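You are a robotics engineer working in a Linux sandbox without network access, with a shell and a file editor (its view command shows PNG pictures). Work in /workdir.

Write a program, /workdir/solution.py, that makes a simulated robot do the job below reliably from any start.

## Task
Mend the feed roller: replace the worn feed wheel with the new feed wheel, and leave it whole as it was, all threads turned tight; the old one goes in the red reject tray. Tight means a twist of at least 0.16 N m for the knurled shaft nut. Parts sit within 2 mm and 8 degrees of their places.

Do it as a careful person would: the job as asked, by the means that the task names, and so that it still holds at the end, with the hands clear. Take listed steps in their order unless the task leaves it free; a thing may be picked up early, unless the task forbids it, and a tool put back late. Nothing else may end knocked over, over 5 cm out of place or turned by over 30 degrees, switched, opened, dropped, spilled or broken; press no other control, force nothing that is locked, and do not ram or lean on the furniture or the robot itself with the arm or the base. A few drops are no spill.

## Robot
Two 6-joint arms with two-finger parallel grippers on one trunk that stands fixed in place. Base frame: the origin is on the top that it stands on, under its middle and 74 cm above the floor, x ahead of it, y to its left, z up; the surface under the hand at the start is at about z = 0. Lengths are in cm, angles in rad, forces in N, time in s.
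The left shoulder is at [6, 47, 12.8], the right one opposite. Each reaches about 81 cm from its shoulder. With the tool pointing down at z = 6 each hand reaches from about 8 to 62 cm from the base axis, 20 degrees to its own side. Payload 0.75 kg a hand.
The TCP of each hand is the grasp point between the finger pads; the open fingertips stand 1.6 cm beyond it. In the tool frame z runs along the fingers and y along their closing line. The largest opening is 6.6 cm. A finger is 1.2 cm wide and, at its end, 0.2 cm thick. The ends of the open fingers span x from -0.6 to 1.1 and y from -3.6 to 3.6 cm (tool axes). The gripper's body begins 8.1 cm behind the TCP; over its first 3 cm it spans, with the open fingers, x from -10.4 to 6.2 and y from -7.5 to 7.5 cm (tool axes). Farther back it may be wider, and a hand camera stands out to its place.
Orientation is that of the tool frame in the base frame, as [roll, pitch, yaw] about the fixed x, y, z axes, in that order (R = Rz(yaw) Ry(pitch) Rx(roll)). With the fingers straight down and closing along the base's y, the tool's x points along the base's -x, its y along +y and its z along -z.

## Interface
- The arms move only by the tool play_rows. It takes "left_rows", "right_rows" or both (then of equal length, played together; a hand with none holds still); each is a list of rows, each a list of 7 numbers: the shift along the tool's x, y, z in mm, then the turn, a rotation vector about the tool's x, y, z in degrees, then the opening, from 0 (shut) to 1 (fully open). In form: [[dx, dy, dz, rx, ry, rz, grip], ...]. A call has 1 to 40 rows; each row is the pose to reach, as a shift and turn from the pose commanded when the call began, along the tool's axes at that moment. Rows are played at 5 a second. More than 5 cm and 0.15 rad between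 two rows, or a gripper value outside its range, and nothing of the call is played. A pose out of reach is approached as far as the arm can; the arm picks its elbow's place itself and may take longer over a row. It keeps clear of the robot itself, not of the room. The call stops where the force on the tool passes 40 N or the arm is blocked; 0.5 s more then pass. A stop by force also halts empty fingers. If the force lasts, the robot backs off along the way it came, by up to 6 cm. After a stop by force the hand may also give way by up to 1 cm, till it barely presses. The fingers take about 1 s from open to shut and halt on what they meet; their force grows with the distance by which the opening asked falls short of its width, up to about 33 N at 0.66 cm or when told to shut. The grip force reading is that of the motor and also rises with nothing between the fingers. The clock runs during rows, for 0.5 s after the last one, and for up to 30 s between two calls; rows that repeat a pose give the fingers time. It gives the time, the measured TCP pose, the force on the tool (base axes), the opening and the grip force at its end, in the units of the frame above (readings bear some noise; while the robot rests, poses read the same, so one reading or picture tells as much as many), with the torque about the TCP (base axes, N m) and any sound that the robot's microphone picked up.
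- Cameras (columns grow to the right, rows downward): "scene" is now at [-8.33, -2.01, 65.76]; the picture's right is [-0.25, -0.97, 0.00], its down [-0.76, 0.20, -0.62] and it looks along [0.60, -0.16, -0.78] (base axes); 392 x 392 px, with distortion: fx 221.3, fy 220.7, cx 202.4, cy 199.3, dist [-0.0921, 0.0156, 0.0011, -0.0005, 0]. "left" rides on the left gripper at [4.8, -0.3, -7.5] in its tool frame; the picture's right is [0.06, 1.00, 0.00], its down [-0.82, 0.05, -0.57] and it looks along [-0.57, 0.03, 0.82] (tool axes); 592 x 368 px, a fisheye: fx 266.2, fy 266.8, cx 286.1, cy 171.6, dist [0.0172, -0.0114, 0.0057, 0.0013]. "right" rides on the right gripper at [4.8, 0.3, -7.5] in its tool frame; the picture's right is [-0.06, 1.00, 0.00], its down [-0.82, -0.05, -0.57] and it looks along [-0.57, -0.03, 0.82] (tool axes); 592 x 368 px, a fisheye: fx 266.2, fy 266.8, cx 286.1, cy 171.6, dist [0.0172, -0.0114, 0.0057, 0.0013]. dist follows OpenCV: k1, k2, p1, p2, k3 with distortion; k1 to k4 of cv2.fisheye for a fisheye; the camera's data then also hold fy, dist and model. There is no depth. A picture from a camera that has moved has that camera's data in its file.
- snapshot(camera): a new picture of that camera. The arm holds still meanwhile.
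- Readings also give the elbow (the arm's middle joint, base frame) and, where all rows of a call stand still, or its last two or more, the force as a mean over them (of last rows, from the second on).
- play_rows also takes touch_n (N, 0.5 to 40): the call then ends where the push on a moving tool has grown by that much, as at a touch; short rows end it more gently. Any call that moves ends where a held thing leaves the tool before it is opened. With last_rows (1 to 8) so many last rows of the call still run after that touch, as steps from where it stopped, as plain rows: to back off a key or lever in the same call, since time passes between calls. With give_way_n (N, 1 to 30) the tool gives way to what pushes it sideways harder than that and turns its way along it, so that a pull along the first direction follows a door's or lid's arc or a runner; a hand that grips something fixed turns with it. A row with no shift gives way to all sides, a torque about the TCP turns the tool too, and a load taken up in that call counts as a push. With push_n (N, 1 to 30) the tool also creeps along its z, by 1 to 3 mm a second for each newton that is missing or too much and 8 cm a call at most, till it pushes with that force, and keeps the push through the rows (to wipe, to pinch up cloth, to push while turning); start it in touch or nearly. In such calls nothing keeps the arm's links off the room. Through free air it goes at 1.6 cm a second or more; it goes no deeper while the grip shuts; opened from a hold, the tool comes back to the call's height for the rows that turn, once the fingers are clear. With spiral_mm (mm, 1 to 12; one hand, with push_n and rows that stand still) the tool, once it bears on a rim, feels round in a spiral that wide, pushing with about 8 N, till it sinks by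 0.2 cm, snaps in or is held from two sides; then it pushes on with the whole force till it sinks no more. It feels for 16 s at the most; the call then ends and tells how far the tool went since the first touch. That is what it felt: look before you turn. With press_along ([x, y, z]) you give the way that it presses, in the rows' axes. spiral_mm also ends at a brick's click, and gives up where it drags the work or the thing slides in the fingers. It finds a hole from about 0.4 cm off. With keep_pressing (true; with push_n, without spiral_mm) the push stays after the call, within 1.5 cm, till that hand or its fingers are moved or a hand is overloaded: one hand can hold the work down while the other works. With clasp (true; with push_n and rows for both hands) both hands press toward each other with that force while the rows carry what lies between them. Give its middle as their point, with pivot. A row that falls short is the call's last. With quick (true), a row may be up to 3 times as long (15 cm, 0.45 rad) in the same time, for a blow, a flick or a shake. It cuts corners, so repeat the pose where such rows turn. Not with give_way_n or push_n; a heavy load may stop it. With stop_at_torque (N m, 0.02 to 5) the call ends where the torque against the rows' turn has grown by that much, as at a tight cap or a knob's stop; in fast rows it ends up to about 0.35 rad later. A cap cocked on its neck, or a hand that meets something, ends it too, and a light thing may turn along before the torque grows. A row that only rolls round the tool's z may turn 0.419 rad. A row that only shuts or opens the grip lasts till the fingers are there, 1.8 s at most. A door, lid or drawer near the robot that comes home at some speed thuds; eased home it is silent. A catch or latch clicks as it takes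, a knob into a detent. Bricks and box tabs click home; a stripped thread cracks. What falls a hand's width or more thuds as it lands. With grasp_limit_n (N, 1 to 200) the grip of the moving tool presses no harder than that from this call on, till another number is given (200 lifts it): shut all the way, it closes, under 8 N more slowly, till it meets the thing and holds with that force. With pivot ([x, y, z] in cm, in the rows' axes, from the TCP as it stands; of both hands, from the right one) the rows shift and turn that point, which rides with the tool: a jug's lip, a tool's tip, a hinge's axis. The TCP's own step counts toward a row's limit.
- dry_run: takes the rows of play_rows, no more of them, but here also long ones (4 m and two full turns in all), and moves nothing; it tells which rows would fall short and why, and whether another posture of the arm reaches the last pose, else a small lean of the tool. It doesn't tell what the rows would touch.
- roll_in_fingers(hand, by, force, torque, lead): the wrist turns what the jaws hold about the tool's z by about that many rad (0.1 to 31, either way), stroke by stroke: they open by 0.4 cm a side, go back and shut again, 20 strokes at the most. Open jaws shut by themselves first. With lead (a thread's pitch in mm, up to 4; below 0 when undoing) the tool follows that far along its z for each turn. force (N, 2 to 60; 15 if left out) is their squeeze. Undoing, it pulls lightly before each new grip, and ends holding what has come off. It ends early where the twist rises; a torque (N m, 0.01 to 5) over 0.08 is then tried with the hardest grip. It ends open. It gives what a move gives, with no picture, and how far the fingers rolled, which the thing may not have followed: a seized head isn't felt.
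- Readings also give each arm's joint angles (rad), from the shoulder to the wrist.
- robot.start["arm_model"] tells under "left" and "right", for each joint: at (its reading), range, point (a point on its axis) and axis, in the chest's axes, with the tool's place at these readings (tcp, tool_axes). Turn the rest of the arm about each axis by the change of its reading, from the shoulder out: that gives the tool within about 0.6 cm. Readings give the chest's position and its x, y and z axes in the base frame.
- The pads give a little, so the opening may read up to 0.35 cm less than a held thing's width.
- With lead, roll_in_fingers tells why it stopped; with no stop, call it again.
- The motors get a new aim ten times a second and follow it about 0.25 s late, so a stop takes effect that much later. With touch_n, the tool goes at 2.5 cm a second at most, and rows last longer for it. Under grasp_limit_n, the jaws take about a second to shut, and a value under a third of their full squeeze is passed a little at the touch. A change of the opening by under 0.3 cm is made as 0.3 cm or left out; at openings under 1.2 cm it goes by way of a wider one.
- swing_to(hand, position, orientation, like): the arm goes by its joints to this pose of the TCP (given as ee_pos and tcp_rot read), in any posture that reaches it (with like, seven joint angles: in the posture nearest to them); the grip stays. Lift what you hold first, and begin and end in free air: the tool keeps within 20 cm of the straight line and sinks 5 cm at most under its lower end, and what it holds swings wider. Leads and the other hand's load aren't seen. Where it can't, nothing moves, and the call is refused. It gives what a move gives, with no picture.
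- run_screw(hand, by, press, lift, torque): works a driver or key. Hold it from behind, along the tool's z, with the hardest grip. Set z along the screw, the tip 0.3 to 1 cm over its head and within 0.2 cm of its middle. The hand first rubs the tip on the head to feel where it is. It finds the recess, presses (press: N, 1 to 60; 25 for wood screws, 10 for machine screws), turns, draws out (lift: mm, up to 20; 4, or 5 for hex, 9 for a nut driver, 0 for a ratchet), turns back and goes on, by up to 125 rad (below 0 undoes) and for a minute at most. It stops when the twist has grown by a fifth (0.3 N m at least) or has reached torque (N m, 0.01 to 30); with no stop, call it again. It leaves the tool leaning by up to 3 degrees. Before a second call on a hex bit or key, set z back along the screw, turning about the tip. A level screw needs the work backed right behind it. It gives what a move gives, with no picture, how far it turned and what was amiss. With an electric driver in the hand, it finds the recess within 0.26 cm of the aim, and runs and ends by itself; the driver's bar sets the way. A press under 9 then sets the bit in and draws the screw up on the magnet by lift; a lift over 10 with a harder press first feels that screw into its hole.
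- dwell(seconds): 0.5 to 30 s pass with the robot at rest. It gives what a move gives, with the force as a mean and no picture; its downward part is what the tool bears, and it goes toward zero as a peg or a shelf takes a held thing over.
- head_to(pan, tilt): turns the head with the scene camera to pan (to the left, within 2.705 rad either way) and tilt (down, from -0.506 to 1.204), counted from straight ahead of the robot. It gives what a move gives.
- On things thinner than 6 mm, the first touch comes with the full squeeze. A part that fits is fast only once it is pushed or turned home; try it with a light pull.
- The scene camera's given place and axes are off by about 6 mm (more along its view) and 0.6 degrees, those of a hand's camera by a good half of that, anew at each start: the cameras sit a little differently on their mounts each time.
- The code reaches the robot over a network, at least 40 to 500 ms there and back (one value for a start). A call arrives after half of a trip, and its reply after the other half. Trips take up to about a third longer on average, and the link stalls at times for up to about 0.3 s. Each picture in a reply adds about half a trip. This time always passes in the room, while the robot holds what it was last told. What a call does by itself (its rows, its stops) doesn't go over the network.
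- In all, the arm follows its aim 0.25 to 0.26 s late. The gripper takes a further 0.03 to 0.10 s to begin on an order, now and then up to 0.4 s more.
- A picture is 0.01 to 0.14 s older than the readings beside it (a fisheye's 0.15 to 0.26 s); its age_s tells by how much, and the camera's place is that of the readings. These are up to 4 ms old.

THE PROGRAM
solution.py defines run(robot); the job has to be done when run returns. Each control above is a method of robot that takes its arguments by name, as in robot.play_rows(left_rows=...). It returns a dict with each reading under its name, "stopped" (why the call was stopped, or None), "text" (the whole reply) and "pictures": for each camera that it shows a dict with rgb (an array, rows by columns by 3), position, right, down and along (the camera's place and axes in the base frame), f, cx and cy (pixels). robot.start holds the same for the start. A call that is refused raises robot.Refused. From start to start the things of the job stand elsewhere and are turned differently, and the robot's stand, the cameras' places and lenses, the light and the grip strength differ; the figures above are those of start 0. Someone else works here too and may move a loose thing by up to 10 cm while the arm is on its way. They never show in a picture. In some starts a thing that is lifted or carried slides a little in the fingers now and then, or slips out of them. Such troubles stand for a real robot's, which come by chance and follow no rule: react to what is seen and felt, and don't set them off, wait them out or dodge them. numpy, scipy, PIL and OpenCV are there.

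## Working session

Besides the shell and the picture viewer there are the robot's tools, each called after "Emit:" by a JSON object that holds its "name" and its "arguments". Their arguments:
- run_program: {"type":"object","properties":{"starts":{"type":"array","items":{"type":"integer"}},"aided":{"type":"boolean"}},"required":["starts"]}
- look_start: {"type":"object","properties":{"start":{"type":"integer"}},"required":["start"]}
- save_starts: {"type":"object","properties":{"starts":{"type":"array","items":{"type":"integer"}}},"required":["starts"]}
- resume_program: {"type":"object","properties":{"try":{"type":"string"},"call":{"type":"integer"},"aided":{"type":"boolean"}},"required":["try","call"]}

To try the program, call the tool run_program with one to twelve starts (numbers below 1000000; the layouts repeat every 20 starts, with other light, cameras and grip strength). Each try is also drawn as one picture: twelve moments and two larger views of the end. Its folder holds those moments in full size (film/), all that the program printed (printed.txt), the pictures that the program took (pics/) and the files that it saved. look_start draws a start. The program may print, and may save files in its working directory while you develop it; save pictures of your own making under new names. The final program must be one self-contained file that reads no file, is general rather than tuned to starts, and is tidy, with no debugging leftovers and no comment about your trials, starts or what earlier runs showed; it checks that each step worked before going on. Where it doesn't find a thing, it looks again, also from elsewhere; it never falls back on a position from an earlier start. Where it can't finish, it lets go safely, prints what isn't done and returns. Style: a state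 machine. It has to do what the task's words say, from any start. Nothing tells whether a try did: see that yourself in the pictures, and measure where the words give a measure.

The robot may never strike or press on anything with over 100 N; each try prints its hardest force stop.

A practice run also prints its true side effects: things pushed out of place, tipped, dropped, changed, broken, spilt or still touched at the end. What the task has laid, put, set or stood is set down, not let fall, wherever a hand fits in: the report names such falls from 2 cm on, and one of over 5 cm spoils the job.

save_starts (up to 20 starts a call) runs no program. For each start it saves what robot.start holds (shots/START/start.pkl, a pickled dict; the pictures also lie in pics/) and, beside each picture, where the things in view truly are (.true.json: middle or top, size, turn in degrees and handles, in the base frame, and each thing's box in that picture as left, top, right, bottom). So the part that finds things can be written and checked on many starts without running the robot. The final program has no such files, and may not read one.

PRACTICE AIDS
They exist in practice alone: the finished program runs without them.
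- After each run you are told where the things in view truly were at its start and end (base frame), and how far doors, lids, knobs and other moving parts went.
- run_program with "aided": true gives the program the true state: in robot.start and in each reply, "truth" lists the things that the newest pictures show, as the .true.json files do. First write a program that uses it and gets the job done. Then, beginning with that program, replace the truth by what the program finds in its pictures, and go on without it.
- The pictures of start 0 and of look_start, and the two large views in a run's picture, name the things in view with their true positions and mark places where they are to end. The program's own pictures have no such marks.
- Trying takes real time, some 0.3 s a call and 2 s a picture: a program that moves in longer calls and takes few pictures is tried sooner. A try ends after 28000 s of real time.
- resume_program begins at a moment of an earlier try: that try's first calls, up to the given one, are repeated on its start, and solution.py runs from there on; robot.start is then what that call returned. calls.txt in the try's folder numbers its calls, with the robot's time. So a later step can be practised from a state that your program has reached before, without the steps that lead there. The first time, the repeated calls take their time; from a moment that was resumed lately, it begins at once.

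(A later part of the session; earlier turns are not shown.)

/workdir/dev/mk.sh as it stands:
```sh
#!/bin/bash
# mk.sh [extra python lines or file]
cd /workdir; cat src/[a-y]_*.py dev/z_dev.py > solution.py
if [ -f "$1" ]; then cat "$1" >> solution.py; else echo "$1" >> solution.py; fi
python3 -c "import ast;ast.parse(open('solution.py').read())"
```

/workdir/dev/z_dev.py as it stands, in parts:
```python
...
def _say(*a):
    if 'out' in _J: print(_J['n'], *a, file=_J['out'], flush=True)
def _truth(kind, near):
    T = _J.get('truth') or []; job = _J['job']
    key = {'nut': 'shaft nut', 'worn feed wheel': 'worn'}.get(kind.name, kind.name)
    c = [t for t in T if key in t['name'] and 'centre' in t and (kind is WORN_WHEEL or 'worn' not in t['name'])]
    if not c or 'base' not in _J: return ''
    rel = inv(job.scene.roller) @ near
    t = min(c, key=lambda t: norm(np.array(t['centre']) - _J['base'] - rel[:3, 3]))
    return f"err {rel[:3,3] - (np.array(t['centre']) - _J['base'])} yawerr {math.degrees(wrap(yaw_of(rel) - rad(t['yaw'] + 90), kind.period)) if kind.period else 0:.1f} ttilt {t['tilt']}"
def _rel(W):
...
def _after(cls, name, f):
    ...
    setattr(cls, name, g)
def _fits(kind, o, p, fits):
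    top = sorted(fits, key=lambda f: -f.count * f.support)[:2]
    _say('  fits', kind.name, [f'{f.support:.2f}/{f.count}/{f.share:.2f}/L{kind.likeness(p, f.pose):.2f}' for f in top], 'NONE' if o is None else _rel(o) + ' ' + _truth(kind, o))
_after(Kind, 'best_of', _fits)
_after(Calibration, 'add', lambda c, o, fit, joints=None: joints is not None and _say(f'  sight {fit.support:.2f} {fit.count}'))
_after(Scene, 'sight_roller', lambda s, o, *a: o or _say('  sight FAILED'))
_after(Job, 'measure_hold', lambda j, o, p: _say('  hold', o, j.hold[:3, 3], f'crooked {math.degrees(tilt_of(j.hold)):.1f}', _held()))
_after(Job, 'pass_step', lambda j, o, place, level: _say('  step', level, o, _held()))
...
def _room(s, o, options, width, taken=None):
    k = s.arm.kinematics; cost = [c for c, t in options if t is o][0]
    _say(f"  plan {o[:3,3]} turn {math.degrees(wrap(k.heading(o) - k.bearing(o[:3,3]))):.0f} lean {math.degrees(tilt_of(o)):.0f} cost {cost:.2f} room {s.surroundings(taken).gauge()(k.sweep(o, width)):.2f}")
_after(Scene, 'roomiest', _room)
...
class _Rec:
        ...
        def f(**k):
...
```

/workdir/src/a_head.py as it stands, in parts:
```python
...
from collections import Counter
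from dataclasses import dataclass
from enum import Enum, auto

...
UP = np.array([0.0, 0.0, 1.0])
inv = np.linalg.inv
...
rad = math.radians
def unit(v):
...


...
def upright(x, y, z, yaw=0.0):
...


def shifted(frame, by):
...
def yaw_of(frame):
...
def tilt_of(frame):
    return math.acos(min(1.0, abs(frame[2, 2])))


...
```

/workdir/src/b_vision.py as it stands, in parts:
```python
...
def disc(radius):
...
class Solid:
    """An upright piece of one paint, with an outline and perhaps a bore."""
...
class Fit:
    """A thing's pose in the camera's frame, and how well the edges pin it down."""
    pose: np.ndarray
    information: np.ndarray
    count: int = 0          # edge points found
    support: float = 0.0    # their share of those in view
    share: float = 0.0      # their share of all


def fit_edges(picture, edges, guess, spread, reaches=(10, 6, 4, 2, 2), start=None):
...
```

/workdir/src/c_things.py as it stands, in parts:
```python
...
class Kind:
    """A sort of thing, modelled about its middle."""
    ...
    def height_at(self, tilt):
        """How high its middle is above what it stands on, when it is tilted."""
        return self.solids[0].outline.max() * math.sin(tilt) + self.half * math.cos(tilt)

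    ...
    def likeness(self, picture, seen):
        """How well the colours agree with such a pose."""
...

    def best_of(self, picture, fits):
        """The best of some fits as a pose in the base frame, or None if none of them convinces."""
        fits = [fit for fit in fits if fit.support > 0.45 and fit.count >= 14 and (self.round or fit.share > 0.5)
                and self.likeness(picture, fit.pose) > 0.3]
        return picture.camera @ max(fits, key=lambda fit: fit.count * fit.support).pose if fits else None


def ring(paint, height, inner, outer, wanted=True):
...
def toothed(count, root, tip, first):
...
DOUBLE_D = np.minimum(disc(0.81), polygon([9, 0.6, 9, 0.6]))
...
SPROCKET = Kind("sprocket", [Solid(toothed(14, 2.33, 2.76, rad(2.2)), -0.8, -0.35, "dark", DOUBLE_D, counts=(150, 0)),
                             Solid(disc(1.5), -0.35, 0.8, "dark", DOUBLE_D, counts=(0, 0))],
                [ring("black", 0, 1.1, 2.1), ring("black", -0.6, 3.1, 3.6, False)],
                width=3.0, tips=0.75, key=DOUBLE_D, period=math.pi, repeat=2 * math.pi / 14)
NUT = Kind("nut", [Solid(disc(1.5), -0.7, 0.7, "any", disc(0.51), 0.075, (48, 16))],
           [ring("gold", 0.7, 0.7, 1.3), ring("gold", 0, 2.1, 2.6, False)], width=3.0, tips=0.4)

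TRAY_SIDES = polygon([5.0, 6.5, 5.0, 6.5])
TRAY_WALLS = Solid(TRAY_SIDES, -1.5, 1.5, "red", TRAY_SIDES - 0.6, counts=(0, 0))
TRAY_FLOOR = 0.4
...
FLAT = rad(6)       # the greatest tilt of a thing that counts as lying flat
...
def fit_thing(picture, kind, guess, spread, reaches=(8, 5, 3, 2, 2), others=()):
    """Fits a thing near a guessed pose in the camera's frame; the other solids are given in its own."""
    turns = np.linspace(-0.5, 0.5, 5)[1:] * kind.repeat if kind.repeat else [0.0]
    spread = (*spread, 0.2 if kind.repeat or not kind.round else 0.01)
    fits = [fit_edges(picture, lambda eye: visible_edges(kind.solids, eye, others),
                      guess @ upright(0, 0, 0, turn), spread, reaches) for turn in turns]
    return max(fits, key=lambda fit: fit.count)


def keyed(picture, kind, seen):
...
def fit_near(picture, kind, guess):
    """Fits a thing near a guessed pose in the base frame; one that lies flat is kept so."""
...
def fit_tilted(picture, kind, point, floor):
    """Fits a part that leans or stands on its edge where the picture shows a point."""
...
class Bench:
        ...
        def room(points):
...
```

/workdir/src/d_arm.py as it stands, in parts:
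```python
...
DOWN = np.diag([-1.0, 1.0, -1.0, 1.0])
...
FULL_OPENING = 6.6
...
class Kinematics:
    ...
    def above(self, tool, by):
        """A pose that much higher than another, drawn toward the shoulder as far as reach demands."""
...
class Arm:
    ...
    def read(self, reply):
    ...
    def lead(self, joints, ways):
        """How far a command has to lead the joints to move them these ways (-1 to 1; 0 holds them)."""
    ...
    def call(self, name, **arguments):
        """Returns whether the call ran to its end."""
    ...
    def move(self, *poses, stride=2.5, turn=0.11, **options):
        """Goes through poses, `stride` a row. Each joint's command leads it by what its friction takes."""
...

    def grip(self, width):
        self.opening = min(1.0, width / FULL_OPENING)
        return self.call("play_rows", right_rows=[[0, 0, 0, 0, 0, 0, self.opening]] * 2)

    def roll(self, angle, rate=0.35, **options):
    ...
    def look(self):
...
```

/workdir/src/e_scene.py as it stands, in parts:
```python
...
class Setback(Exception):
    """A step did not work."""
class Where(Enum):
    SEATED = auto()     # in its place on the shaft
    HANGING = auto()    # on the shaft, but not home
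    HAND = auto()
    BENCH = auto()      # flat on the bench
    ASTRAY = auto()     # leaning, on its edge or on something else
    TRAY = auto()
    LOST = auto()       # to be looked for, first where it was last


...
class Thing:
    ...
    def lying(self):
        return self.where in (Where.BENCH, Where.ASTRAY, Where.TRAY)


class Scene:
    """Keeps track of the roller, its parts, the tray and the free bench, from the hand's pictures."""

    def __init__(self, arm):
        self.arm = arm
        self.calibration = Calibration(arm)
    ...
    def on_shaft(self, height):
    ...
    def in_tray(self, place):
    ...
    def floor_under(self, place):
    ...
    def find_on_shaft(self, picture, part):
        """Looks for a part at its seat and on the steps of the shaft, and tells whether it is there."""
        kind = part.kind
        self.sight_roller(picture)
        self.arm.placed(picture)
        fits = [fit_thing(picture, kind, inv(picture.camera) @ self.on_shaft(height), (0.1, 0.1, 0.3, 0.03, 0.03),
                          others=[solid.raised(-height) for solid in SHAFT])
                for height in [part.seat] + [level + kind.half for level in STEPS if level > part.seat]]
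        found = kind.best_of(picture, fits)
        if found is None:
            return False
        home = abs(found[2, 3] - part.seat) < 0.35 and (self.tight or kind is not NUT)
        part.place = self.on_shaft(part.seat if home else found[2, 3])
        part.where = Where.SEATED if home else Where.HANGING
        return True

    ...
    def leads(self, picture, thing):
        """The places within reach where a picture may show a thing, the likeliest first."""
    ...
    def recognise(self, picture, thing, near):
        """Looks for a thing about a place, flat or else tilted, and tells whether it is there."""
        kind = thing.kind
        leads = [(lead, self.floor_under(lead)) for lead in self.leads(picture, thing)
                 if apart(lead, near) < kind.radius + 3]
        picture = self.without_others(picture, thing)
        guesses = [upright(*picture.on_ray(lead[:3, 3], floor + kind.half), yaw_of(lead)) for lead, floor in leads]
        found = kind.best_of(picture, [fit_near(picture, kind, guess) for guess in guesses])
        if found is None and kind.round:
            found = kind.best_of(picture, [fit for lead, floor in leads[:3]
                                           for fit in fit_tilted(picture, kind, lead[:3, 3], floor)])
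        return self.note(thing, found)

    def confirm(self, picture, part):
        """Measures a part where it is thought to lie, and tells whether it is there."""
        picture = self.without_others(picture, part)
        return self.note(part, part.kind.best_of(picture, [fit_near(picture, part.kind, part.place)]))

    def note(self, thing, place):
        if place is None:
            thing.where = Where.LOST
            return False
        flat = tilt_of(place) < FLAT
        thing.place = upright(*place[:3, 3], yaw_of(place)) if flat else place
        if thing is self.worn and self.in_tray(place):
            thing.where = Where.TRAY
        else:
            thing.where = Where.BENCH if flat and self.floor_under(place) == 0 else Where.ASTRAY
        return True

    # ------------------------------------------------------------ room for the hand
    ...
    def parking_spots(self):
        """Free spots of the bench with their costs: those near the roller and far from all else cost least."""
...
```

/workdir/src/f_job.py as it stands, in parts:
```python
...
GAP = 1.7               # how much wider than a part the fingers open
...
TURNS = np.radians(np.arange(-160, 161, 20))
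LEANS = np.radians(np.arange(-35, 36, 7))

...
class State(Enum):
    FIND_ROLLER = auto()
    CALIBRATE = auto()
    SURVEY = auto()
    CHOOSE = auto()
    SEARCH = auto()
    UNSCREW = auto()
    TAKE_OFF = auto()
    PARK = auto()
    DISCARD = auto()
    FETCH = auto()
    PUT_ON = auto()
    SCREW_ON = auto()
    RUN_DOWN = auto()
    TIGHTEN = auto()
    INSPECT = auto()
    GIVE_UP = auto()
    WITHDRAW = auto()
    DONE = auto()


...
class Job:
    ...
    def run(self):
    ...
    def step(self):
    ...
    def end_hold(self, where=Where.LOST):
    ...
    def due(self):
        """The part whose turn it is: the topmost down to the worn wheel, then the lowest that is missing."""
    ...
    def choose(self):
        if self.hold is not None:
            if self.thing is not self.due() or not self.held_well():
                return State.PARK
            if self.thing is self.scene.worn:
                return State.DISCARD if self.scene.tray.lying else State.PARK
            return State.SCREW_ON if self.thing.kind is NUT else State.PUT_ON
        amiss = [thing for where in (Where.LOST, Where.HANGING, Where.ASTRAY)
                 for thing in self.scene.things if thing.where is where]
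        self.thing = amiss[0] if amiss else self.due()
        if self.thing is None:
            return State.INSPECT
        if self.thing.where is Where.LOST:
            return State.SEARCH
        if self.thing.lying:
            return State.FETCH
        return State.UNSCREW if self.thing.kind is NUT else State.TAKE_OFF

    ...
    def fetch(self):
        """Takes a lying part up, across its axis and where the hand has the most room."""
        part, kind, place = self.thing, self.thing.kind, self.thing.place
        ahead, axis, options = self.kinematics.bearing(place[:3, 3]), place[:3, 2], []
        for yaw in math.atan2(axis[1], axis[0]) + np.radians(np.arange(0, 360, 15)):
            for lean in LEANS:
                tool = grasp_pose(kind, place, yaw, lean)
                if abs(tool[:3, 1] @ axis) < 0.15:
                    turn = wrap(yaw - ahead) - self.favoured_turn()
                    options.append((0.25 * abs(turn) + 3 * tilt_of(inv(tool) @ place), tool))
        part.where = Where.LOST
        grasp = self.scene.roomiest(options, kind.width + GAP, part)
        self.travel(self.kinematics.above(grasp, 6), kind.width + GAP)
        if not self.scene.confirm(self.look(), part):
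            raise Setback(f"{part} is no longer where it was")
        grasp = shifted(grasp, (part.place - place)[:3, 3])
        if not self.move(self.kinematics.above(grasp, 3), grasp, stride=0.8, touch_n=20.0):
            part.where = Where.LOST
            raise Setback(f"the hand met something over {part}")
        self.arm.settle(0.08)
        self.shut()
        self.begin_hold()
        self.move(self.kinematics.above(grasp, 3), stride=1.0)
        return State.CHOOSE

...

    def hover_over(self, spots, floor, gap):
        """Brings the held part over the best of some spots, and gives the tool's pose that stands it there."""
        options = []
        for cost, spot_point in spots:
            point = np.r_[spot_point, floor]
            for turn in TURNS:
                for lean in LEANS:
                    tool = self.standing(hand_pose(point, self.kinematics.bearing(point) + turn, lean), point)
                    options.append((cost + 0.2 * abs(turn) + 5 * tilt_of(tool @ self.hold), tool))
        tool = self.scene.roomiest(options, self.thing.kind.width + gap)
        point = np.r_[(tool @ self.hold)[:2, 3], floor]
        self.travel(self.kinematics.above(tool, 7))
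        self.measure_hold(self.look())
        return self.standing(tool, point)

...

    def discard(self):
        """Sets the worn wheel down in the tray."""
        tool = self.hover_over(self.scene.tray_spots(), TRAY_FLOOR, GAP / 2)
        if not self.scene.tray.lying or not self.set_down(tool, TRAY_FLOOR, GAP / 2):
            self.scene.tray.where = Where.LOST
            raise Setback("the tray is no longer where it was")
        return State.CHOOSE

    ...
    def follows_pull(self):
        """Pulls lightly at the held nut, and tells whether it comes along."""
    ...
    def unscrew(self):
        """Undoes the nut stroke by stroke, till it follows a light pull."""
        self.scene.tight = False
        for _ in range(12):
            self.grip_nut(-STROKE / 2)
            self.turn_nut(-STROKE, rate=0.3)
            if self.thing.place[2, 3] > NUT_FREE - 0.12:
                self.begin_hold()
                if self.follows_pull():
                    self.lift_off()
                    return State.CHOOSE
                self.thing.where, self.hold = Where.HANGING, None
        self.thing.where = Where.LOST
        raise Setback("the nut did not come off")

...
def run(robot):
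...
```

```bash
cd /workdir && cp -r src /tmp/src_before_turn && python3 - <<'E'
def sub(p,*pairs):
    s=open(p).read()
    for a,b in pairs:
        assert s.count(a)==1,(p,a,s.count(a))
        s=s.replace(a,b)
    open(p,'w').write(s)
sub('src/a_head.py',("from dataclasses import dataclass\n","from dataclasses import dataclass, replace\n"))
sub('src/b_vision.py',("""    share: float = 0.0      # their share of all
""","""    share: float = 0.0      # their share of all
    kind: object = None     # the sort of thing, where it is a loose one
"""))
sub('src/c_things.py',
('''
    def best_of(self, picture, fits):
        """The best of some fits as a pose in the base frame, or None if none of them convinces."""
        fits = [fit for fit in fits if fit.support > 0.45 and fit.count >= 14 and (self.round or fit.share > 0.5)
                and self.likeness(picture, fit.pose) > 0.3]
        return picture.camera @ max(fits, key=lambda fit: fit.count * fit.support).pose if fits else None
''',''),
('''
TRAY_SIDES = polygon''','''
# A fall may leave a part upside down, which matters for these two. The sprocket is then gripped by its teeth.
UPTURNED_SPROCKET = Kind("upturned sprocket",
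                         [Solid(toothed(14, 2.33, 2.76, 0), 0.35, 0.8, "dark", DOUBLE_D, counts=(150, 0)),
                          Solid(disc(1.5), -0.8, 0.35, "dark", DOUBLE_D, counts=(0, 0))],
                         SPROCKET.zones, width=5.55, tips=0.4, repeat=SPROCKET.repeat)
UPTURNED_NUT = replace(NUT, name="upturned nut")
RIGHTED = {UPTURNED_SPROCKET: SPROCKET, UPTURNED_NUT: NUT}

TRAY_SIDES = polygon'''),
('''    return max(fits, key=lambda fit: fit.count)

''','''    return replace(max(fits, key=lambda fit: fit.count), kind=kind)


def best_of(picture, fits):
    """The best of some fits of things, or None if none of them convinces."""
    fits = [fit for fit in fits if fit.support > 0.45 and fit.count >= 14 and (fit.kind.round or fit.share > 0.5)
            and fit.kind.likeness(picture, fit.pose) > 0.3]
    return max(fits, key=lambda fit: fit.count * fit.support, default=None)

'''))
sub('src/e_scene.py',
('''    ASTRAY = auto()     # leaning, on its edge or on something else''','''    ASTRAY = auto()     # leaning, on its edge, upside down or on something else'''),
('''        return self.where in (Where.BENCH, Where.ASTRAY, Where.TRAY)
''','''        return self.where in (Where.BENCH, Where.ASTRAY, Where.TRAY)

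    @property
    def looks(self):
        """The kinds that a picture may show it to be."""
        either_way = (SPROCKET, UPTURNED_SPROCKET)
        return either_way if self.kind in either_way else (self.kind,)
'''),
('''        found = kind.best_of(picture, fits)
        if found is None:
            return False
        home = abs(found[2, 3] - part.seat) < 0.35 and (self.tight or kind is not NUT)
        part.place = self.on_shaft(part.seat if home else found[2, 3])
''','''        found = best_of(picture, fits)
        if found is None:
            return False
        height = (picture.camera @ found.pose)[2, 3]
        home = abs(height - part.seat) < 0.35 and (self.tight or kind is not NUT)
        part.place = self.on_shaft(part.seat if home else height)
'''),
('''        found = kind.best_of(picture, [fit_near(picture, kind, guess) for guess in guesses])
        if found is None and kind.round:
            found = kind.best_of(picture, [fit for lead, floor in leads[:3]
                                           for fit in fit_tilted(picture, kind, lead[:3, 3], floor)])
        return self.note(thing, found)
''','''        found = best_of(picture, [fit_near(picture, look, guess) for guess in guesses for look in thing.looks])
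        if found is None and kind.round:
            found = best_of(picture, [fit for lead, floor in leads[:3] for look in thing.looks
                                      for fit in fit_tilted(picture, look, lead[:3, 3], floor)])
        return self.note(picture, thing, found)
'''),
('''        return self.note(part, part.kind.best_of(picture, [fit_near(picture, part.kind, part.place)]))

    def note(self, thing, place):
        if place is None:
            thing.where = Where.LOST
            return False
        flat = tilt_of(place) < FLAT
        thing.place = upright(*place[:3, 3], yaw_of(place)) if flat else place
        if thing is self.worn and self.in_tray(place):
            thing.where = Where.TRAY
        else:
            thing.where = Where.BENCH if flat and self.floor_under(place) == 0 else Where.ASTRAY
        return True
''','''        return self.note(picture, part, best_of(picture, [fit_near(picture, look, part.place) for look in part.looks]))

    def note(self, picture, thing, fit):
        if fit is None:
            thing.where = Where.LOST
            return False
        place = picture.camera @ fit.pose
        flat = tilt_of(place) < FLAT
        thing.kind, thing.place = fit.kind, upright(*place[:3, 3], yaw_of(place)) if flat else place
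        if thing is self.worn and self.in_tray(place):
            thing.where = Where.TRAY
        elif flat and self.floor_under(place) == 0 and thing.kind not in RIGHTED:
            thing.where = Where.BENCH
        else:
            thing.where = Where.ASTRAY
        return True
'''))
sub('src/d_arm.py',
('''    def grip(self, width):
        self.opening = min(1.0, width / FULL_OPENING)
        return self.call("play_rows", right_rows=[[0, 0, 0, 0, 0, 0, self.opening]] * 2)
''','''    def grip(self, width, force=200.0):
        self.opening = min(1.0, width / FULL_OPENING)
        return self.call("play_rows", right_rows=[[0, 0, 0, 0, 0, 0, self.opening]] * 2, grasp_limit_n=force)
'''))
sub('src/f_job.py',
("LEANS = np.radians(np.arange(-35, 36, 7))","LEANS = np.radians(np.arange(-42, 43, 7))"),
("    FETCH = auto()\n","    FETCH = auto()\n    TURN_OVER = auto()\n"),
('''        if self.hold is not None:
            if self.thing is not self.due()''','''        if self.hold is not None:
            if self.thing.kind in RIGHTED:
                return State.TURN_OVER if tilt_of(self.hold) > rad(30) else State.PARK
            if self.thing is not self.due()'''),
('''        """Takes a lying part up, across its axis and where the hand has the most room."""
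        part, kind, place = self.thing, self.thing.kind, self.thing.place
''','''        """Takes a lying part up, across its axis and where the hand has the most room; aslant if it is upturned."""
        part, kind, place = self.thing, self.thing.kind, self.thing.place
        slant = LEANS[-1] if kind in RIGHTED else 0.0
'''),
("3 * tilt_of(inv(tool) @ place), tool))","3 * abs(tilt_of(inv(tool) @ place) - slant), tool))"),
("        if not self.scene.confirm(self.look(), part):\n            raise","        if not self.scene.confirm(self.look(), part) or part.kind is not kind:\n            raise"),
("    def hover_over(self, spots, floor, gap):","    def hover_over(self, spots, floor, gap, tilt=0.0):"),
("5 * tilt_of(tool @ self.hold), tool))","5 * abs(tilt_of(tool @ self.hold) - tilt), tool))"),
('''    def discard(self):''','''    def turn_over(self):
        """Stands the held part on its edge and drags it over that edge, while it swivels between loosened pads."""
        part, kind = self.thing, self.thing.kind
        tool = self.hover_over(self.scene.parking_spots(), 0.0, GAP, tilt=math.pi / 2)
        way = 2 * unit((tool @ self.hold)[:3, 2] * (1, 1, 0))
        self.move(shifted(tool, 2 * UP - way), shifted(tool, -way), stride=0.6)
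        self.arm.grip(0, force=4 * kind.radius)
        self.move(shifted(tool, -0.5 * UP - way), shifted(tool, -(0.35 + 0.2 * kind.radius) * UP + way), stride=0.25)
        self.end_hold()
        part.kind = RIGHTED[kind]
        self.arm.grip(kind.width + GAP)
        self.move(self.kinematics.above(self.arm.aim, 6), stride=1.5)
        return State.CHOOSE

    def discard(self):'''),
('''        if self.follows_pull():
            raise Setback("the nut's thread did not catch")''','''        if self.follows_pull():
            self.thing.kind = UPTURNED_NUT if self.misses > 0 else NUT      # its two faces look alike
            raise Setback("the nut's thread did not catch")'''))
sub('dev/z_dev.py',
("""def _fits(kind, o, p, fits):
    top = sorted(fits, key=lambda f: -f.count * f.support)[:2]
    _say('  fits', kind.name, [f'{f.support:.2f}/{f.count}/{f.share:.2f}/L{kind.likeness(p, f.pose):.2f}' for f in top], 'NONE' if o is None else _rel(o) + ' ' + _truth(kind, o))
_after(Kind, 'best_of', _fits)
""","""_best_of = best_of
def best_of(p, fits):
    o = _best_of(p, fits); top = sorted(fits, key=lambda f: -f.count * f.support)[:2]
    if 'out' in _J: _say('  fits', [f'{f.kind.name} {f.support:.2f}/{f.count}/{f.share:.2f}/L{f.kind.likeness(p, f.pose):.2f}' for f in top], 'NONE' if o is None else _rel(p.camera @ o.pose) + ' ' + _truth(o.kind, p.camera @ o.pose))
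    return o
"""),
("get(kind.name, kind.name)","get(kind.name.replace('upturned ', ''), kind.name.replace('upturned ', ''))"))
E
ls runs/026_start27/ck_*; cat > /tmp/x4.py <<'E'
RESUME=('026_start27',53)
def EXPERIMENT(job):
    job.arm.kinematics.limits[3], job.arm.kinematics.limits[4, 0] = (-1.3, 1.3), 0.35
    while job.state not in (State.INSPECT,State.DONE,State.RUN_DOWN): job.state=job.step()
E
dev/mk.sh /tmp/x4.py; head -3 runs/026_start27/calls.txt; wc -l runs/026_start27/calls.txt
```

```text
runs/026_start27/ck_105.pkl
runs/026_start27/ck_119.pkl
runs/026_start27/ck_129.pkl
runs/026_start27/ck_132.pkl
runs/026_start27/ck_142.pkl
runs/026_start27/ck_150.pkl
runs/026_start27/ck_158.pkl
runs/026_start27/ck_171.pkl
runs/026_start27/ck_182.pkl
runs/026_start27/ck_189.pkl
runs/026_start27/ck_202.pkl
runs/026_start27/ck_211.pkl
runs/026_start27/ck_221.pkl
runs/026_start27/ck_230.pkl
runs/026_start27/ck_37.pkl
runs/026_start27/ck_40.pkl
runs/026_start27/ck_44.pkl
runs/026_start27/ck_53.pkl
runs/026_start27/ck_62.pkl
runs/026_start27/ck_74.pkl
runs/026_start27/ck_85.pkl
runs/026_start27/ck_91.pkl
1 1.3 s play_rows
2 2.1 s swing_to
3 4.6 s play_rows
319 runs/026_start27/calls.txt
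```

Emit:
{"name": "resume_program", "arguments": {"try": "026_start27", "call": 131, "aided": true}}

```text
start 27: the program ran to its end; ended at 557 s after 88 calls; force stops 0; side effects: roll nut is still touched; picture: runs/030_start27/film.png
truly, at the start (base frame, cm): feed wheel middle [39.6, -14.5, 5.6], turned -90.0 degrees; wheel spacer middle [39.6, -14.5, 7.6], turned -90.0 degrees; feed wheel middle [25.4, -8.9, 1.2], turned -48.0 degrees; wheel spacer middle [39.6, -14.5, 11.6], turned -90.0 degrees; feed wheel middle [39.6, -14.5, 13.6], turned -90.0 degrees; ball bearing middle [39.6, -14.5, 15.4], turned -90.0 degrees; chain sprocket middle [39.6, -14.5, 16.8], turned -90.0 degrees; knurled shaft nut middle [39.6, -14.5, 18.3], turned -90.0 degrees; worn feed wheel middle [39.6, -14.5, 9.6], turned -90.0 degrees; red reject tray top [50.6, -0.5, 0.4], turned -90.0 degrees; rail thumb nut middle [28.6, 41.5, 2.7], turned -90.0 degrees; terminal rail middle [34.1, 39.0, 3.1], turned -90.0 degrees; rail thumb nut middle [28.6, 36.5, 2.7], turned -90.0 degrees; housing end plate middle [40.6, 39.0, 3.4], turned -90.0 degrees; cable grommet middle [23.9, 34.0, 2.7], turned -90.0 degrees; housing parts board middle [35.1, 39.0, 1.3], turned -90.0 degrees
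truly, at the end (base frame, cm): feed wheel middle [39.6, -14.5, 5.6], turned -90.0 degrees; wheel spacer middle [39.6, -14.5, 7.6], turned -90.0 degrees; feed wheel middle [25.4, -8.9, 1.2], turned -48.0 degrees; wheel spacer middle [39.6, -14.5, 11.6], turned -90.0 degrees; feed wheel middle [39.6, -14.5, 13.6], turned -90.0 degrees; ball bearing middle [39.6, -14.5, 15.4], turned -90.0 degrees; chain sprocket middle [39.6, -14.5, 16.8], turned -90.0 degrees; knurled shaft nut middle [39.6, -14.5, 18.9], turned 95.0 degrees; worn feed wheel middle [39.6, -14.5, 9.6], turned -90.0 degrees; red reject tray top [50.6, -0.5, 0.4], turned -90.0 degrees; reject tray middle [50.6, -0.5, 1.5], turned -90.0 degrees; rail thumb nut middle [28.6, 41.5, 2.7], turned -90.0 degrees; terminal rail middle [34.1, 39.0, 3.1], turned -90.0 degrees; rail thumb nut middle [28.6, 36.5, 2.7], turned -90.0 degrees; housing end plate middle [40.6, 39.0, 3.4], turned -90.0 degrees; cable grommet middle [23.9, 34.0, 2.7], turned -90.0 degrees
calls 141 t=556.8 real=246
  63:SCREW_ON:the nut's thread did not catch
  74:SCREW_ON:the nut's thread did not catch
```

```bash
cd /workdir && awk '$1>=70' runs/030_start27/dev.txt | cut -c1-200 | head -70
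```

```text
74   pull True part [-0.06 -0.18 19.7 ] yaw -99.3 tilt 0.4 F [-4.2, -4.8, -3.4] Mz 0.0 w 2.89  err [-0.06  0.02 -0.1 ] yawerr 0.0 ttilt 178
74 !! SETBACK the nut's thread did not catch
74 == PARK the upturned nut t=377.3 real=56
74   plan [ 38.16 -29.92   2.29] turn -0 lean 0 cost 0.68 room 2.00
78   hold True [ 0.17 -0.02  1.54] crooked 2.7 part [ -1.82 -15.84   7.75] yaw 28.0 tilt 2.4 F [1.3, 0.3, 1.0] Mz 0.0 w 2.89  err [ 0.08 -0.04 -0.15] yawerr 0.0 ttilt 180
80   end_hold part [ -1.9  -15.67   0.59] yaw 28.2 tilt 2.5 F [-1.0, 0.3, 8.9] Mz 0.08 w 2.89  err [ 0.1  -0.07 -0.11] yawerr 0.0 ttilt 180
84   fits ['upturned nut 0.77/34/0.77/L1.00'] [ -1.91 -15.64   0.66] yaw 28.2 tilt 0.1 err [ 0.09 -0.04 -0.04] yawerr 0.0 ttilt 180
84 == FETCH the upturned nut t=400.5 real=81
84   plan [ 38.31 -30.94   2.09] turn 79 lean 42 cost 0.03 room 2.00
88   fits ['upturned nut 0.94/30/0.61/L1.00'] [ -1.89 -15.61   0.66] yaw 28.2 tilt 0.0 err [ 0.11 -0.01 -0.04] yawerr 0.0 ttilt 180
90   shut F [0.0, -1.9, 5.7] Mz 0.06 w 2.81 
91 == TURN_OVER the upturned nut t=416.0 real=93
91   plan [ 37.17 -29.75   2.71] turn -19 lean 42 cost 1.09 room 2.00
95   hold True [0.07 0.05 1.45] crooked 40.0 part [ -3.81 -15.54   8.45] yaw -67.6 tilt 82.2 F [-5.2, -2.6, -1.8] Mz 0.04 w 2.81  err [0.09 0.06 0.25] yawerr 0.0 ttilt 100
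98   end_hold part [ -1.97 -15.35   0.95] yaw -67.4 tilt 81.9 F [-7.5, -2.4, 3.6] Mz -0.02 w 2.89  err [ 0.13  0.05 -0.55] yawerr 0.0 ttilt 90
100 == SEARCH the nut t=457.2 real=149
100   plan [ 37.82 -35.67  11.  ] turn 69 lean 0 cost 0.93 room 2.00
104   fits ['nut 0.28/13/0.28/L0.34', 'nut 0.18/8/0.18/L0.37'] NONE
104   fits ['nut 0.78/29/0.78/L0.56', 'nut 0.74/28/0.74/L0.48'] [ -1.99 -15.28   1.29] yaw -34.8 tilt 89.7 err [ 0.11  0.12 -0.21] yawerr 0.0 ttilt 90
104 == FETCH the nut t=467.1 real=157
104   plan [ 37.89 -29.61   2.06] turn -18 lean 21 cost 3.82 room 2.00
108   fits ['nut 1.00/51/1.00/L1.00'] [ -2.03 -15.4    1.38] yaw -34.7 tilt 89.9 err [ 0.07  0.   -0.12] yawerr 0.0 ttilt 90
110   shut F [-2.7, 0.2, 10.0] Mz -0.05 w 2.81 
111 == PARK the nut t=482.9 real=169
111   plan [ 36.53 -27.92   1.6 ] turn -20 lean 42 cost 2.85 room 2.00
115   hold True [ 0.16 -0.03  0.55] crooked 69.2 part [ -3.92 -13.96   8.05] yaw -32.6 tilt 27.1 F [-4.1, -2.2, -0.4] Mz 0.04 w 2.81  err [-0.02 -0.06 -0.05] yawerr 0.0 ttilt 27
117   end_hold part [ -3.96 -13.66   1.27] yaw -32.3 tilt 27.1 F [-2.7, -1.1, 8.7] Mz 0.02 w 2.81  err [ 0.04 -0.06 -0.03] yawerr 0.0 ttilt 27
121   fits ['nut 0.61/28/0.61/L1.00'] [ -3.69 -13.56   0.66] yaw -32.3 tilt 0.0 err [ 0.11  0.04 -0.04] yawerr 0.0 ttilt 0
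121 == FETCH the nut t=512.5 real=206
121   plan [ 36.07 -27.83   1.96] turn 132 lean 0 cost 0.03 room 2.00
126   fits ['nut 0.62/29/0.62/L1.00'] [ -3.82 -13.53   0.62] yaw -32.3 tilt 0.0 err [-0.02  0.07 -0.08] yawerr 0.0 ttilt 0
131   shut F [1.0, 1.9, 4.9] Mz -0.02 w 2.85 
132 == SCREW_ON the nut t=534.9 real=222
135   hold True [ 0.21 -0.01  1.16] crooked 0.8 part [ 0.1  -0.06 21.31] yaw -9.9 tilt 0.2 F [5.0, 4.1, 2.0] Mz 0.04 w 2.85  err [-0.    0.04 -0.09] yawerr 0.0 ttilt 1
135   sight 0.81 39
141   pull False part [-0.06  0.   18.83] yaw 63.6 tilt 0.1 F [6.6, 6.9, 1.9] Mz -0.06 w 2.85  err [-0.06  0.   -0.07] yawerr 0.0 ttilt 0
141   end_hold part [-0.06  0.   18.83] yaw 63.6 tilt 0.1 F [6.6, 6.9, 1.9] Mz -0.06 w 2.85  err [-0.06  0.   -0.07] yawerr 0.0 ttilt 0
```

```bash
cd /workdir && cat > dev/sub.py <<'E'
def sub(p,*pairs):
    s=open(p).read()
    for a,b in pairs:
        assert s.count(a)==1,(p,a,s.count(a))
        s=s.replace(a,b)
    open(p,'w').write(s)
E
grep -n "tilt_of" src/*.py | cut -c1-170
```

```text
src/a_head.py:68:def tilt_of(frame):
src/c_things.py:166:    spread = flat if tilt_of(guess) < FLAT else (0.4, 0.4, 0.4, 0.1, 0.1)
src/c_things.py:179:            if -0.6 < place[2, 3] - floor - kind.height_at(tilt_of(place)) < 1.8:
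src/d_arm.py:24:    spare = kind.height_at(tilt_of(place)) - kind.tips - 0.6 * abs(math.sin(lean))
src/e_scene.py:200:        flat = tilt_of(place) < FLAT
src/f_job.py:177:        return self.misses < 2 and tilt_of(self.hold) < rad(4 if self.thing.kind is NUT else 12)
src/f_job.py:186:        return place[2, 3] - self.thing.kind.height_at(tilt_of(place))
src/f_job.py:252:                return State.TURN_OVER if tilt_of(self.hold) > rad(30) else State.PARK
src/f_job.py:281:                    options.append((0.25 * abs(turn) + 3 * abs(tilt_of(inv(tool) @ place) - slant), tool))
src/f_job.py:300:        return shifted(tool, point + self.thing.kind.height_at(tilt_of(place)) * UP - place[:3, 3])
src/f_job.py:310:                    options.append((cost + 0.2 * abs(turn) + 5 * abs(tilt_of(tool @ self.hold) - tilt), tool))
```

```bash
cd /workdir && python3 - <<'E'
exec(open('dev/sub.py').read())
sub('src/a_head.py',("    return math.acos(min(1.0, abs(frame[2, 2])))","    return math.acos(np.clip(frame[2, 2], -1, 1))"))
sub('src/c_things.py',("+ self.half * math.cos(tilt)","+ self.half * abs(math.cos(tilt))"))
sub('src/e_scene.py',("""        flat = tilt_of(place) < FLAT
""","""        if fit.kind is NUT and place[:3, 2] @ thing.place[:3, 2] < -0.5:
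            place = place @ DOWN    # its faces look alike: on its edge, it faces the way that it was stood
        flat = tilt_of(place) < FLAT
"""))
sub('src/f_job.py',("tilt_of(self.hold) < rad(4","tilt_of(DOWN @ self.hold) < rad(4"),
("tilt_of(self.hold) > rad(30)","tilt_of(DOWN @ self.hold) > rad(30)"),
("abs(tilt_of(inv(tool) @ place) - slant)","abs(tilt_of(DOWN @ inv(tool) @ place) - slant)"),
('''        """Stands the held part on its edge and drags it over that edge, while it swivels between loosened pads."""
''','''        """Stands the held part on its edge, from where the next grip lays it on its other face. The sprocket
        cannot stand so: it is dragged over its edge, and swivels between loosened pads."""
'''),
('''        way = 2 * unit((tool @ self.hold)[:3, 2] * (1, 1, 0))
        self.move(shifted(tool, 2 * UP - way), shifted(tool, -way), stride=0.6)
        self.arm.grip(0, force=4 * kind.radius)
        self.move(shifted(tool, -0.5 * UP - way), shifted(tool, -(0.35 + 0.2 * kind.radius) * UP + way), stride=0.25)
        self.end_hold()
        part.kind = RIGHTED[kind]
''','''        way = 2 * unit((tool @ self.hold)[:3, 2] * (1, 1, 0))
        self.move(shifted(tool, 2 * UP - way), shifted(tool, -0.2 * UP - way), stride=0.4)
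        if kind is UPTURNED_SPROCKET:
            self.arm.grip(0, force=12.0)
            self.move(shifted(tool, -0.6 * UP - way), shifted(tool, -1.0 * UP + way), stride=0.25)
        self.end_hold()
        part.kind, part.place = RIGHTED[kind], part.place @ DOWN
'''))
sub('dev/z_dev.py',("tilt_of(j.hold)","tilt_of(DOWN @ j.hold)"),("lean {math.degrees(tilt_of(o)):.0f}","lean {math.degrees(tilt_of(DOWN @ o)):.0f}"))
E
sed -i 's/53)/53)/' /tmp/x4.py; dev/mk.sh /tmp/x4.py
```

```text
(no output)
```

Emit:
{"name": "resume_program", "arguments": {"try": "026_start27", "call": 131, "aided": true}}

```text
start 27: the program ran to its end; ended at 562 s after 94 calls; force stops 0; side effects: roll nut is still touched; picture: runs/031_start27/film.png
truly, at the start (base frame, cm): feed wheel middle [39.6, -14.5, 5.6], turned -90.0 degrees; wheel spacer middle [39.6, -14.5, 7.6], turned -90.0 degrees; feed wheel middle [25.4, -8.9, 1.2], turned -48.0 degrees; wheel spacer middle [39.6, -14.5, 11.6], turned -90.0 degrees; feed wheel middle [39.6, -14.5, 13.6], turned -90.0 degrees; ball bearing middle [39.6, -14.5, 15.4], turned -90.0 degrees; chain sprocket middle [39.6, -14.5, 16.8], turned -90.0 degrees; knurled shaft nut middle [39.6, -14.5, 18.3], turned -90.0 degrees; worn feed wheel middle [39.6, -14.5, 9.6], turned -90.0 degrees; red reject tray top [50.6, -0.5, 0.4], turned -90.0 degrees; rail thumb nut middle [28.6, 41.5, 2.7], turned -90.0 degrees; terminal rail middle [34.1, 39.0, 3.1], turned -90.0 degrees; rail thumb nut middle [28.6, 36.5, 2.7], turned -90.0 degrees; housing end plate middle [40.6, 39.0, 3.4], turned -90.0 degrees; cable grommet middle [23.9, 34.0, 2.7], turned -90.0 degrees; housing parts board middle [35.1, 39.0, 1.3],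 turned -90.0 degrees
truly, at the end (base frame, cm): feed wheel middle [39.6, -14.5, 5.6], turned -90.0 degrees; wheel spacer middle [39.6, -14.5, 7.6], turned -90.0 degrees; feed wheel middle [25.4, -8.9, 1.2], turned -48.0 degrees; wheel spacer middle [39.6, -14.5, 11.6], turned -90.0 degrees; feed wheel middle [39.6, -14.5, 13.6], turned -90.0 degrees; ball bearing middle [39.6, -14.5, 15.4], turned -90.0 degrees; chain sprocket middle [39.6, -14.5, 16.8], turned -90.0 degrees; knurled shaft nut middle [39.6, -14.5, 18.9], turned 95.0 degrees; worn feed wheel middle [39.6, -14.5, 9.6], turned -90.0 degrees; red reject tray top [50.6, -0.5, 0.4], turned -90.0 degrees; reject tray middle [50.6, -0.5, 1.5], turned -90.0 degrees; rail thumb nut middle [28.6, 41.5, 2.7], turned -90.0 degrees; terminal rail middle [34.1, 39.0, 3.1], turned -90.0 degrees; rail thumb nut middle [28.6, 36.5, 2.7], turned -90.0 degrees; housing end plate middle [40.6, 39.0, 3.4], turned -90.0 degrees; cable grommet middle [23.9, 34.0, 2.7], turned -90.0 degrees
calls 147 t=561.7 real=262
  63:SCREW_ON:the nut's thread did not catch
  75:SCREW_ON:the nut's thread did not catch
```

```bash
cd /workdir && awk '$1>=84' runs/031_start27/dev.txt | cut -c1-180 | head -50; cat > /tmp/x5.py <<'E'
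RESUME=('025_start104',305)
def EXPERIMENT(job):
    job.run()
E
dev/mk.sh /tmp/x5.py
```

```text
86   fits ['upturned nut 0.82/36/0.82/L1.00'] [ -1.94 -15.59   0.66] yaw 28.2 tilt 0.1 err [ 0.06  0.01 -0.04] yawerr 0.0 ttilt 180
86 == FETCH the upturned nut t=401.6 real=84
86   plan [ 38.28 -30.88   2.09] turn 78 lean 42 cost 0.03 room 2.00
90   fits ['upturned nut 0.88/28/0.58/L1.00'] [ -1.89 -15.5    0.64] yaw 28.2 tilt 0.0 err [ 0.11  0.1  -0.06] yawerr 0.0 ttilt 180
93   shut F [5.2, -0.2, -1.0] Mz -0.01 w 2.81 
94 == TURN_OVER the upturned nut t=418.0 real=98
94   plan [ 35.29 -29.8    2.82] turn -19 lean 42 cost 1.10 room 2.00
98   hold True [ 0.11 -0.    1.73] crooked 41.7 part [ -5.96 -15.56   8.36] yaw -65.3 tilt 83.6 F [-3.5, -1.8, -0.4] Mz 0.02 w 2.81  err [ 0.04 -0.06 -0.04] yawerr 0.0 ttilt 96
99   end_hold part [ -7.8  -15.98   1.51] yaw -65.2 tilt 83.6 F [4.3, 0.8, 7.5] Mz 0.04 w 2.81  err [-0.   -0.08  0.01] yawerr 0.0 ttilt 96
101 == SEARCH the nut t=455.9 real=151
101   plan [ 32.42 -36.3   11.  ] turn 71 lean 0 cost 0.93 room 2.00
104   fits ['nut 0.21/10/0.21/L0.22', 'nut 0.20/9/0.20/L0.18'] NONE
104   fits ['nut 0.71/32/0.71/L0.48', 'nut 0.55/17/0.55/L0.89'] [ -7.38 -16.23   1.5 ] yaw 2.8 tilt 82.2 err [ 0.32 -0.43  0.  ] yawerr 0.0 ttilt 90
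104 == FETCH the nut t=464.3 real=159
104   plan [ 32.5  -30.57   2.27] turn -27 lean 21 cost 4.21 room 2.00
110   fits ['nut 0.98/50/0.98/L1.00'] [ -7.6  -15.87   1.4 ] yaw 12.8 tilt 90.0 err [ 0.1  -0.07 -0.1 ] yawerr 0.0 ttilt 90
114   shut F [-0.9, -0.9, -1.0] Mz 0.01 w 2.85 
115 == PARK the nut t=484.9 real=173
115   plan [ 36.61 -27.87   1.72] turn -20 lean 42 cost 2.89 room 2.00
119   hold True [ 0.21 -0.06  0.69] crooked 69.0 part [ -3.97 -14.04   8.13] yaw 16.0 tilt 27.4 F [-4.4, -2.6, -0.7] Mz 0.02 w 2.85  err [ 0.03 -0.04 -0.07] yawerr 0.0 ttilt 27
121   end_hold part [ -3.93 -13.8    1.25] yaw 16.1 tilt 27.2 F [-3.5, -0.9, 7.7] Mz -0.01 w 2.85  err [ 0.07 -0.1  -0.05] yawerr 0.0 ttilt 27
125   fits ['nut 0.56/25/0.56/L1.00'] [ -3.64 -13.73   0.68] yaw 16.1 tilt 0.0 err [ 0.16 -0.03 -0.02] yawerr 0.0 ttilt 0
125 == FETCH the nut t=516.0 real=216
125   plan [ 36.12 -28.     1.98] turn 133 lean 0 cost 0.03 room 2.00
129   fits ['nut 0.54/25/0.54/L1.00'] [ -3.77 -13.64   0.65] yaw 16.1 tilt 0.0 err [ 0.03  0.06 -0.05] yawerr 0.0 ttilt 0
134   shut F [-2.3, -2.2, 3.3] Mz -0.01 w 2.85 
135 == SCREW_ON the nut t=536.8 real=231
139   hold True [ 0.15 -0.    1.11] crooked 0.6 part [-0.   -0.22 21.32] yaw 38.0 tilt 0.7 F [3.1, 3.3, 1.9] Mz -0.04 w 2.85  err [-0.1  -0.02 -0.08] yawerr 0.0 ttilt 1
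139   sight 0.78 38
147   pull False part [-0.02 -0.03 18.82] yaw 111.6 tilt 0.2 F [4.6, 5.4, 1.4] Mz -0.06 w 2.85  err [-0.02 -0.03 -0.08] yawerr 0.0 ttilt 0
147   end_hold part [-0.02 -0.03 18.82] yaw 111.6 tilt 0.2 F [4.6, 5.4, 1.4] Mz -0.06 w 2.85  err [-0.02 -0.03 -0.08] yawerr 0.0 ttilt 0
```

Emit:
{"name": "resume_program", "arguments": {"try": "025_start104", "call": 305, "aided": true}}

```text
start 104: the program ran to its end; ended at 1234 s after 217 calls; force stops 0; side effects: none; picture: runs/032_start104/film.png
truly, at the start (base frame, cm): feed wheel middle [39.6, -14.5, 5.6], turned -90.0 degrees; wheel spacer middle [39.6, -14.5, 7.6], turned -90.0 degrees; feed wheel middle [48.7, -19.9, 1.2], turned -42.0 degrees; wheel spacer middle [39.6, -14.5, 11.6], turned -90.0 degrees; feed wheel middle [39.6, -14.5, 13.6], turned -90.0 degrees; chain sprocket middle [39.6, -14.5, 16.8], turned -90.0 degrees; knurled shaft nut middle [39.6, -14.5, 18.3], turned -90.0 degrees; worn feed wheel middle [39.6, -14.5, 9.6], turned -90.0 degrees; red reject tray top [50.6, -0.5, 0.4], turned -90.0 degrees; rail thumb nut middle [28.6, 41.5, 2.7], turned -90.0 degrees; terminal rail middle [34.1, 39.0, 3.1], turned -90.0 degrees; rail thumb nut middle [28.6, 36.5, 2.7], turned -90.0 degrees; housing end plate middle [40.6, 39.0, 3.4], turned -90.0 degrees; housing parts board middle [35.1, 39.0, 1.3], turned -90.0 degrees; cable grommet middle [23.9, 34.0, 2.7], turned -90.0 degrees; rail spacer middle [28.6, 31.5, 2.4], turned -90.0 degrees
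truly, at the end (base frame, cm): feed wheel middle [39.6, -14.5, 5.6], turned -90.0 degrees; wheel spacer middle [39.6, -14.5, 7.6], turned -90.0 degrees; feed wheel middle [39.6, -14.5, 9.6], turned -90.0 degrees; wheel spacer middle [39.6, -14.5, 11.6], turned -77.0 degrees; feed wheel middle [39.6, -14.5, 13.6], turned -91.0 degrees; chain sprocket middle [39.6, -14.5, 16.8], turned -90.0 degrees; knurled shaft nut middle [39.6, -14.5, 18.3], turned -4.0 degrees; worn feed wheel middle [51.3, -0.4, 1.6], turned 86.0 degrees; red reject tray top [50.6, -0.5, 0.4], turned -90.0 degrees; rail thumb nut middle [28.6, 41.5, 2.7], turned -90.0 degrees; terminal rail middle [34.1, 39.0, 3.1], turned -90.0 degrees; rail thumb nut middle [28.6, 36.5, 2.7], turned -90.0 degrees; housing end plate middle [40.6, 39.0, 3.4], turned -90.0 degrees; housing parts board middle [35.1, 39.0, 1.3], turned -90.0 degrees; cable grommet middle [23.9, 34.0, 2.7], turned -90.0 degrees; rail spacer middle [28.6, 31.5, 2.4], turned -90.0 degrees
truly, parts that move: housing front flange turns from 0 (shut) to 110 (open) degrees: -0 at the start, -0 to -0 on the way, -0 at the end; housing rear flange turns from 0 (shut) to 110 (open) degrees: -0 at the start, -0 to -0 on the way, -0 at the end
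The roller is mended.
calls 522 t=1234.1 real=487
  308:FETCH:the upturned sprocket is no longer where it was
  314:FETCH:the upturned sprocket was not gripped
  332:TURN_OVER:the upturned sprocket slipped from the fingers
```

```bash
cd /workdir && cat runs/032_start104/dev.txt | cut -c1-200 | head -48
```

```text
305 == FETCH the sprocket t=689.8 real=0
305   plan [ 49.82 -49.71   2.59] turn -161 lean 21 cost 1.81 room 2.00
308   fits ['upturned sprocket 0.86/116/0.86/L1.00', 'sprocket 0.29/42/0.29/L1.00'] [ 11.02 -35.31   0.85] yaw -8.4 tilt 0.1 err [ 0.12 -0.11  0.05] yawerr 0.0 ttilt 180
308 !! SETBACK the upturned sprocket is no longer where it was
308 == FETCH the upturned sprocket t=704.1 real=14
308   plan [ 49.5  -48.67   1.91] turn 137 lean 42 cost 0.30 room 2.00
312   fits ['upturned sprocket 0.95/191/0.95/L1.00', 'sprocket 0.64/134/0.64/L1.00'] [ 10.98 -35.29   0.93] yaw -8.3 tilt 0.0 err [ 0.08 -0.09  0.13] yawerr 0.0 ttilt 180
314 !! SETBACK the upturned sprocket was not gripped
314 == SEARCH the upturned sprocket t=718.2 real=25
314   plan [ 44.33 -49.16  11.  ] turn 0 lean 0 cost 1.25 room 1.48
321   fits ['upturned sprocket 0.91/111/0.91/L1.00', 'upturned sprocket 0.91/111/0.91/L1.00'] [ 10.94 -35.28   0.82] yaw 17.3 tilt 0.1 err [ 0.04 -0.08  0.02] yawerr 0.0 ttilt 180
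321 == FETCH the upturned sprocket t=729.2 real=35
321   plan [ 49.41 -48.64   1.87] turn 137 lean 42 cost 0.91 room 2.00
325   fits ['upturned sprocket 0.96/147/0.96/L1.00', 'sprocket 0.27/42/0.27/L1.00'] [ 10.98 -35.28   0.83] yaw 17.2 tilt 0.0 err [ 0.08 -0.08  0.03] yawerr 0.0 ttilt 180
330   shut F [3.7, 0.6, 0.4] Mz -0.01 w 5.33 
331 == TURN_OVER the upturned sprocket t=753.8 real=54
331   plan [ 27.17 -16.24   4.22] turn -41 lean 42 cost 1.02 room 2.00
332   STOP stopped in row 34 (right hand): the held thing left the tool; the commanded pose is now the measured one
332   SOUND thud
332   end_hold part [-11.28  -1.57  17.96] yaw -103.1 tilt 83.5 F [-0.2, 0.8, 2.7] Mz -0.08 w 1.1 STOP err [-3.78 -2.37 17.16] yawerr 0.0 ttilt 180
332 !! SETBACK the upturned sprocket slipped from the fingers
332 == SEARCH the upturned sprocket t=766.4 real=69
332   plan [ 22.51 -13.32  11.  ] turn -89 lean 0 cost 0.93 room 2.00
339   fits ['upturned sprocket 0.75/85/0.75/L1.00', 'upturned sprocket 0.75/85/0.75/L1.00'] [-7.59  0.84  0.85] yaw -1.8 tilt 0.0 err [-0.09  0.04  0.05] yawerr 0.0 ttilt 180
339 == FETCH the upturned sprocket t=777.4 real=78
339   plan [ 30.78 -13.22   2.05] turn 111 lean 28 cost 0.85 room 1.49
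343   fits ['upturned sprocket 0.91/122/0.91/L1.00', 'sprocket 0.25/33/0.25/L1.00'] [-7.49  0.82  0.85] yaw -1.6 tilt 0.1 err [0.01 0.02 0.05] yawerr 0.0 ttilt 180
345   shut F [-0.5, -2.2, 3.4] Mz 0.08 w 5.26 
346 == PARK the upturned sprocket t=802.3 real=98
346   plan [ 24.38 -15.26   1.79] turn -0 lean 28 cost 0.48 room 2.00
350   hold True [-0.09  0.    1.82] crooked 26.7 part [-15.24  -1.65   7.07] yaw -108.3 tilt 1.7 F [0.5, 0.6, 0.7] Mz 0.01 w 5.23  err [-0.04  0.05 -0.03] yawerr 0.0 ttilt 177
352   end_hold part [-15.17  -1.63   0.86] yaw -107.8 tilt 1.7 F [1.2, 3.0, 9.9] Mz -0.03 w 5.23  err [-0.07 -0.03 -0.04] yawerr 0.0 ttilt 177
357   fits ['upturned sprocket 0.95/127/0.95/L1.00', 'sprocket 0.27/36/0.27/L1.00'] [-15.1   -1.66   0.85] yaw -107.5 tilt 0.0 err [-0.    0.04  0.05] yawerr 0.0 ttilt 180
357 == FETCH the upturned sprocket t=828.6 real=127
357   plan [ 24.72 -17.04   1.91] turn -118 lean 42 cost 0.09 room 2.00
360   fits ['upturned sprocket 0.76/113/0.76/L1.00', 'sprocket 0.19/28/0.19/L1.00'] [-15.07  -1.71   0.88] yaw -107.5 tilt 0.0 err [ 0.03 -0.01  0.08] yawerr 0.0 ttilt 180
362   shut F [-0.1, -0.3, 4.8] Mz 0.04 w 5.26 
363 == TURN_OVER the upturned sprocket t=845.4 real=138
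363   plan [ 27.17 -16.14   4.15] turn -41 lean 42 cost 1.02 room 2.00
367   hold True [0.29 0.02 1.67] crooked 41.8 part [-11.44  -1.57   9.51] yaw -32.1 tilt 83.4 F [0.1, 0.3, 0.2] Mz -0.1 w 5.26  err [0.06 0.03 0.01] yawerr 0.0 ttilt 97
370   end_hold part [-12.82  -1.84   2.54] yaw -33.4 tilt 84.8 F [3.7, 4.2, 5.0] Mz 0.11 w 5.28  err [-0.02  0.06 -0.16] yawerr 0.0 ttilt 87
372 == SEARCH the sprocket t=873.3 real=167
372   plan [ 32.15 -14.44  15.  ] turn 145 lean 0 cost 1.20 room 2.00
376   fits ['upturned sprocket 0.89/124/0.89/L1.00', 'upturned sprocket 0.89/124/0.89/L1.00'] [-8.52 -1.03  0.76] yaw -5.0 tilt 0.1 err [-0.02 -0.03 -0.04] yawerr 0.0 ttilt 180
376 == FETCH the upturned sprocket t=885.4 real=177
376   plan [ 29.9  -14.86   2.08] turn -83 lean 42 cost 0.36 room 0.98
380   fits ['upturned sprocket 0.99/73/0.66/L1.00', 'sprocket 0.27/8/0.10/L1.00'] [-8.61 -0.98  0.78] yaw -5.0 tilt 0.1 err [-0.11  0.02 -0.02] yawerr 0.0 ttilt 180
383   shut F [-0.8, 1.0, 0.5] Mz 0.06 w 5.38 
```

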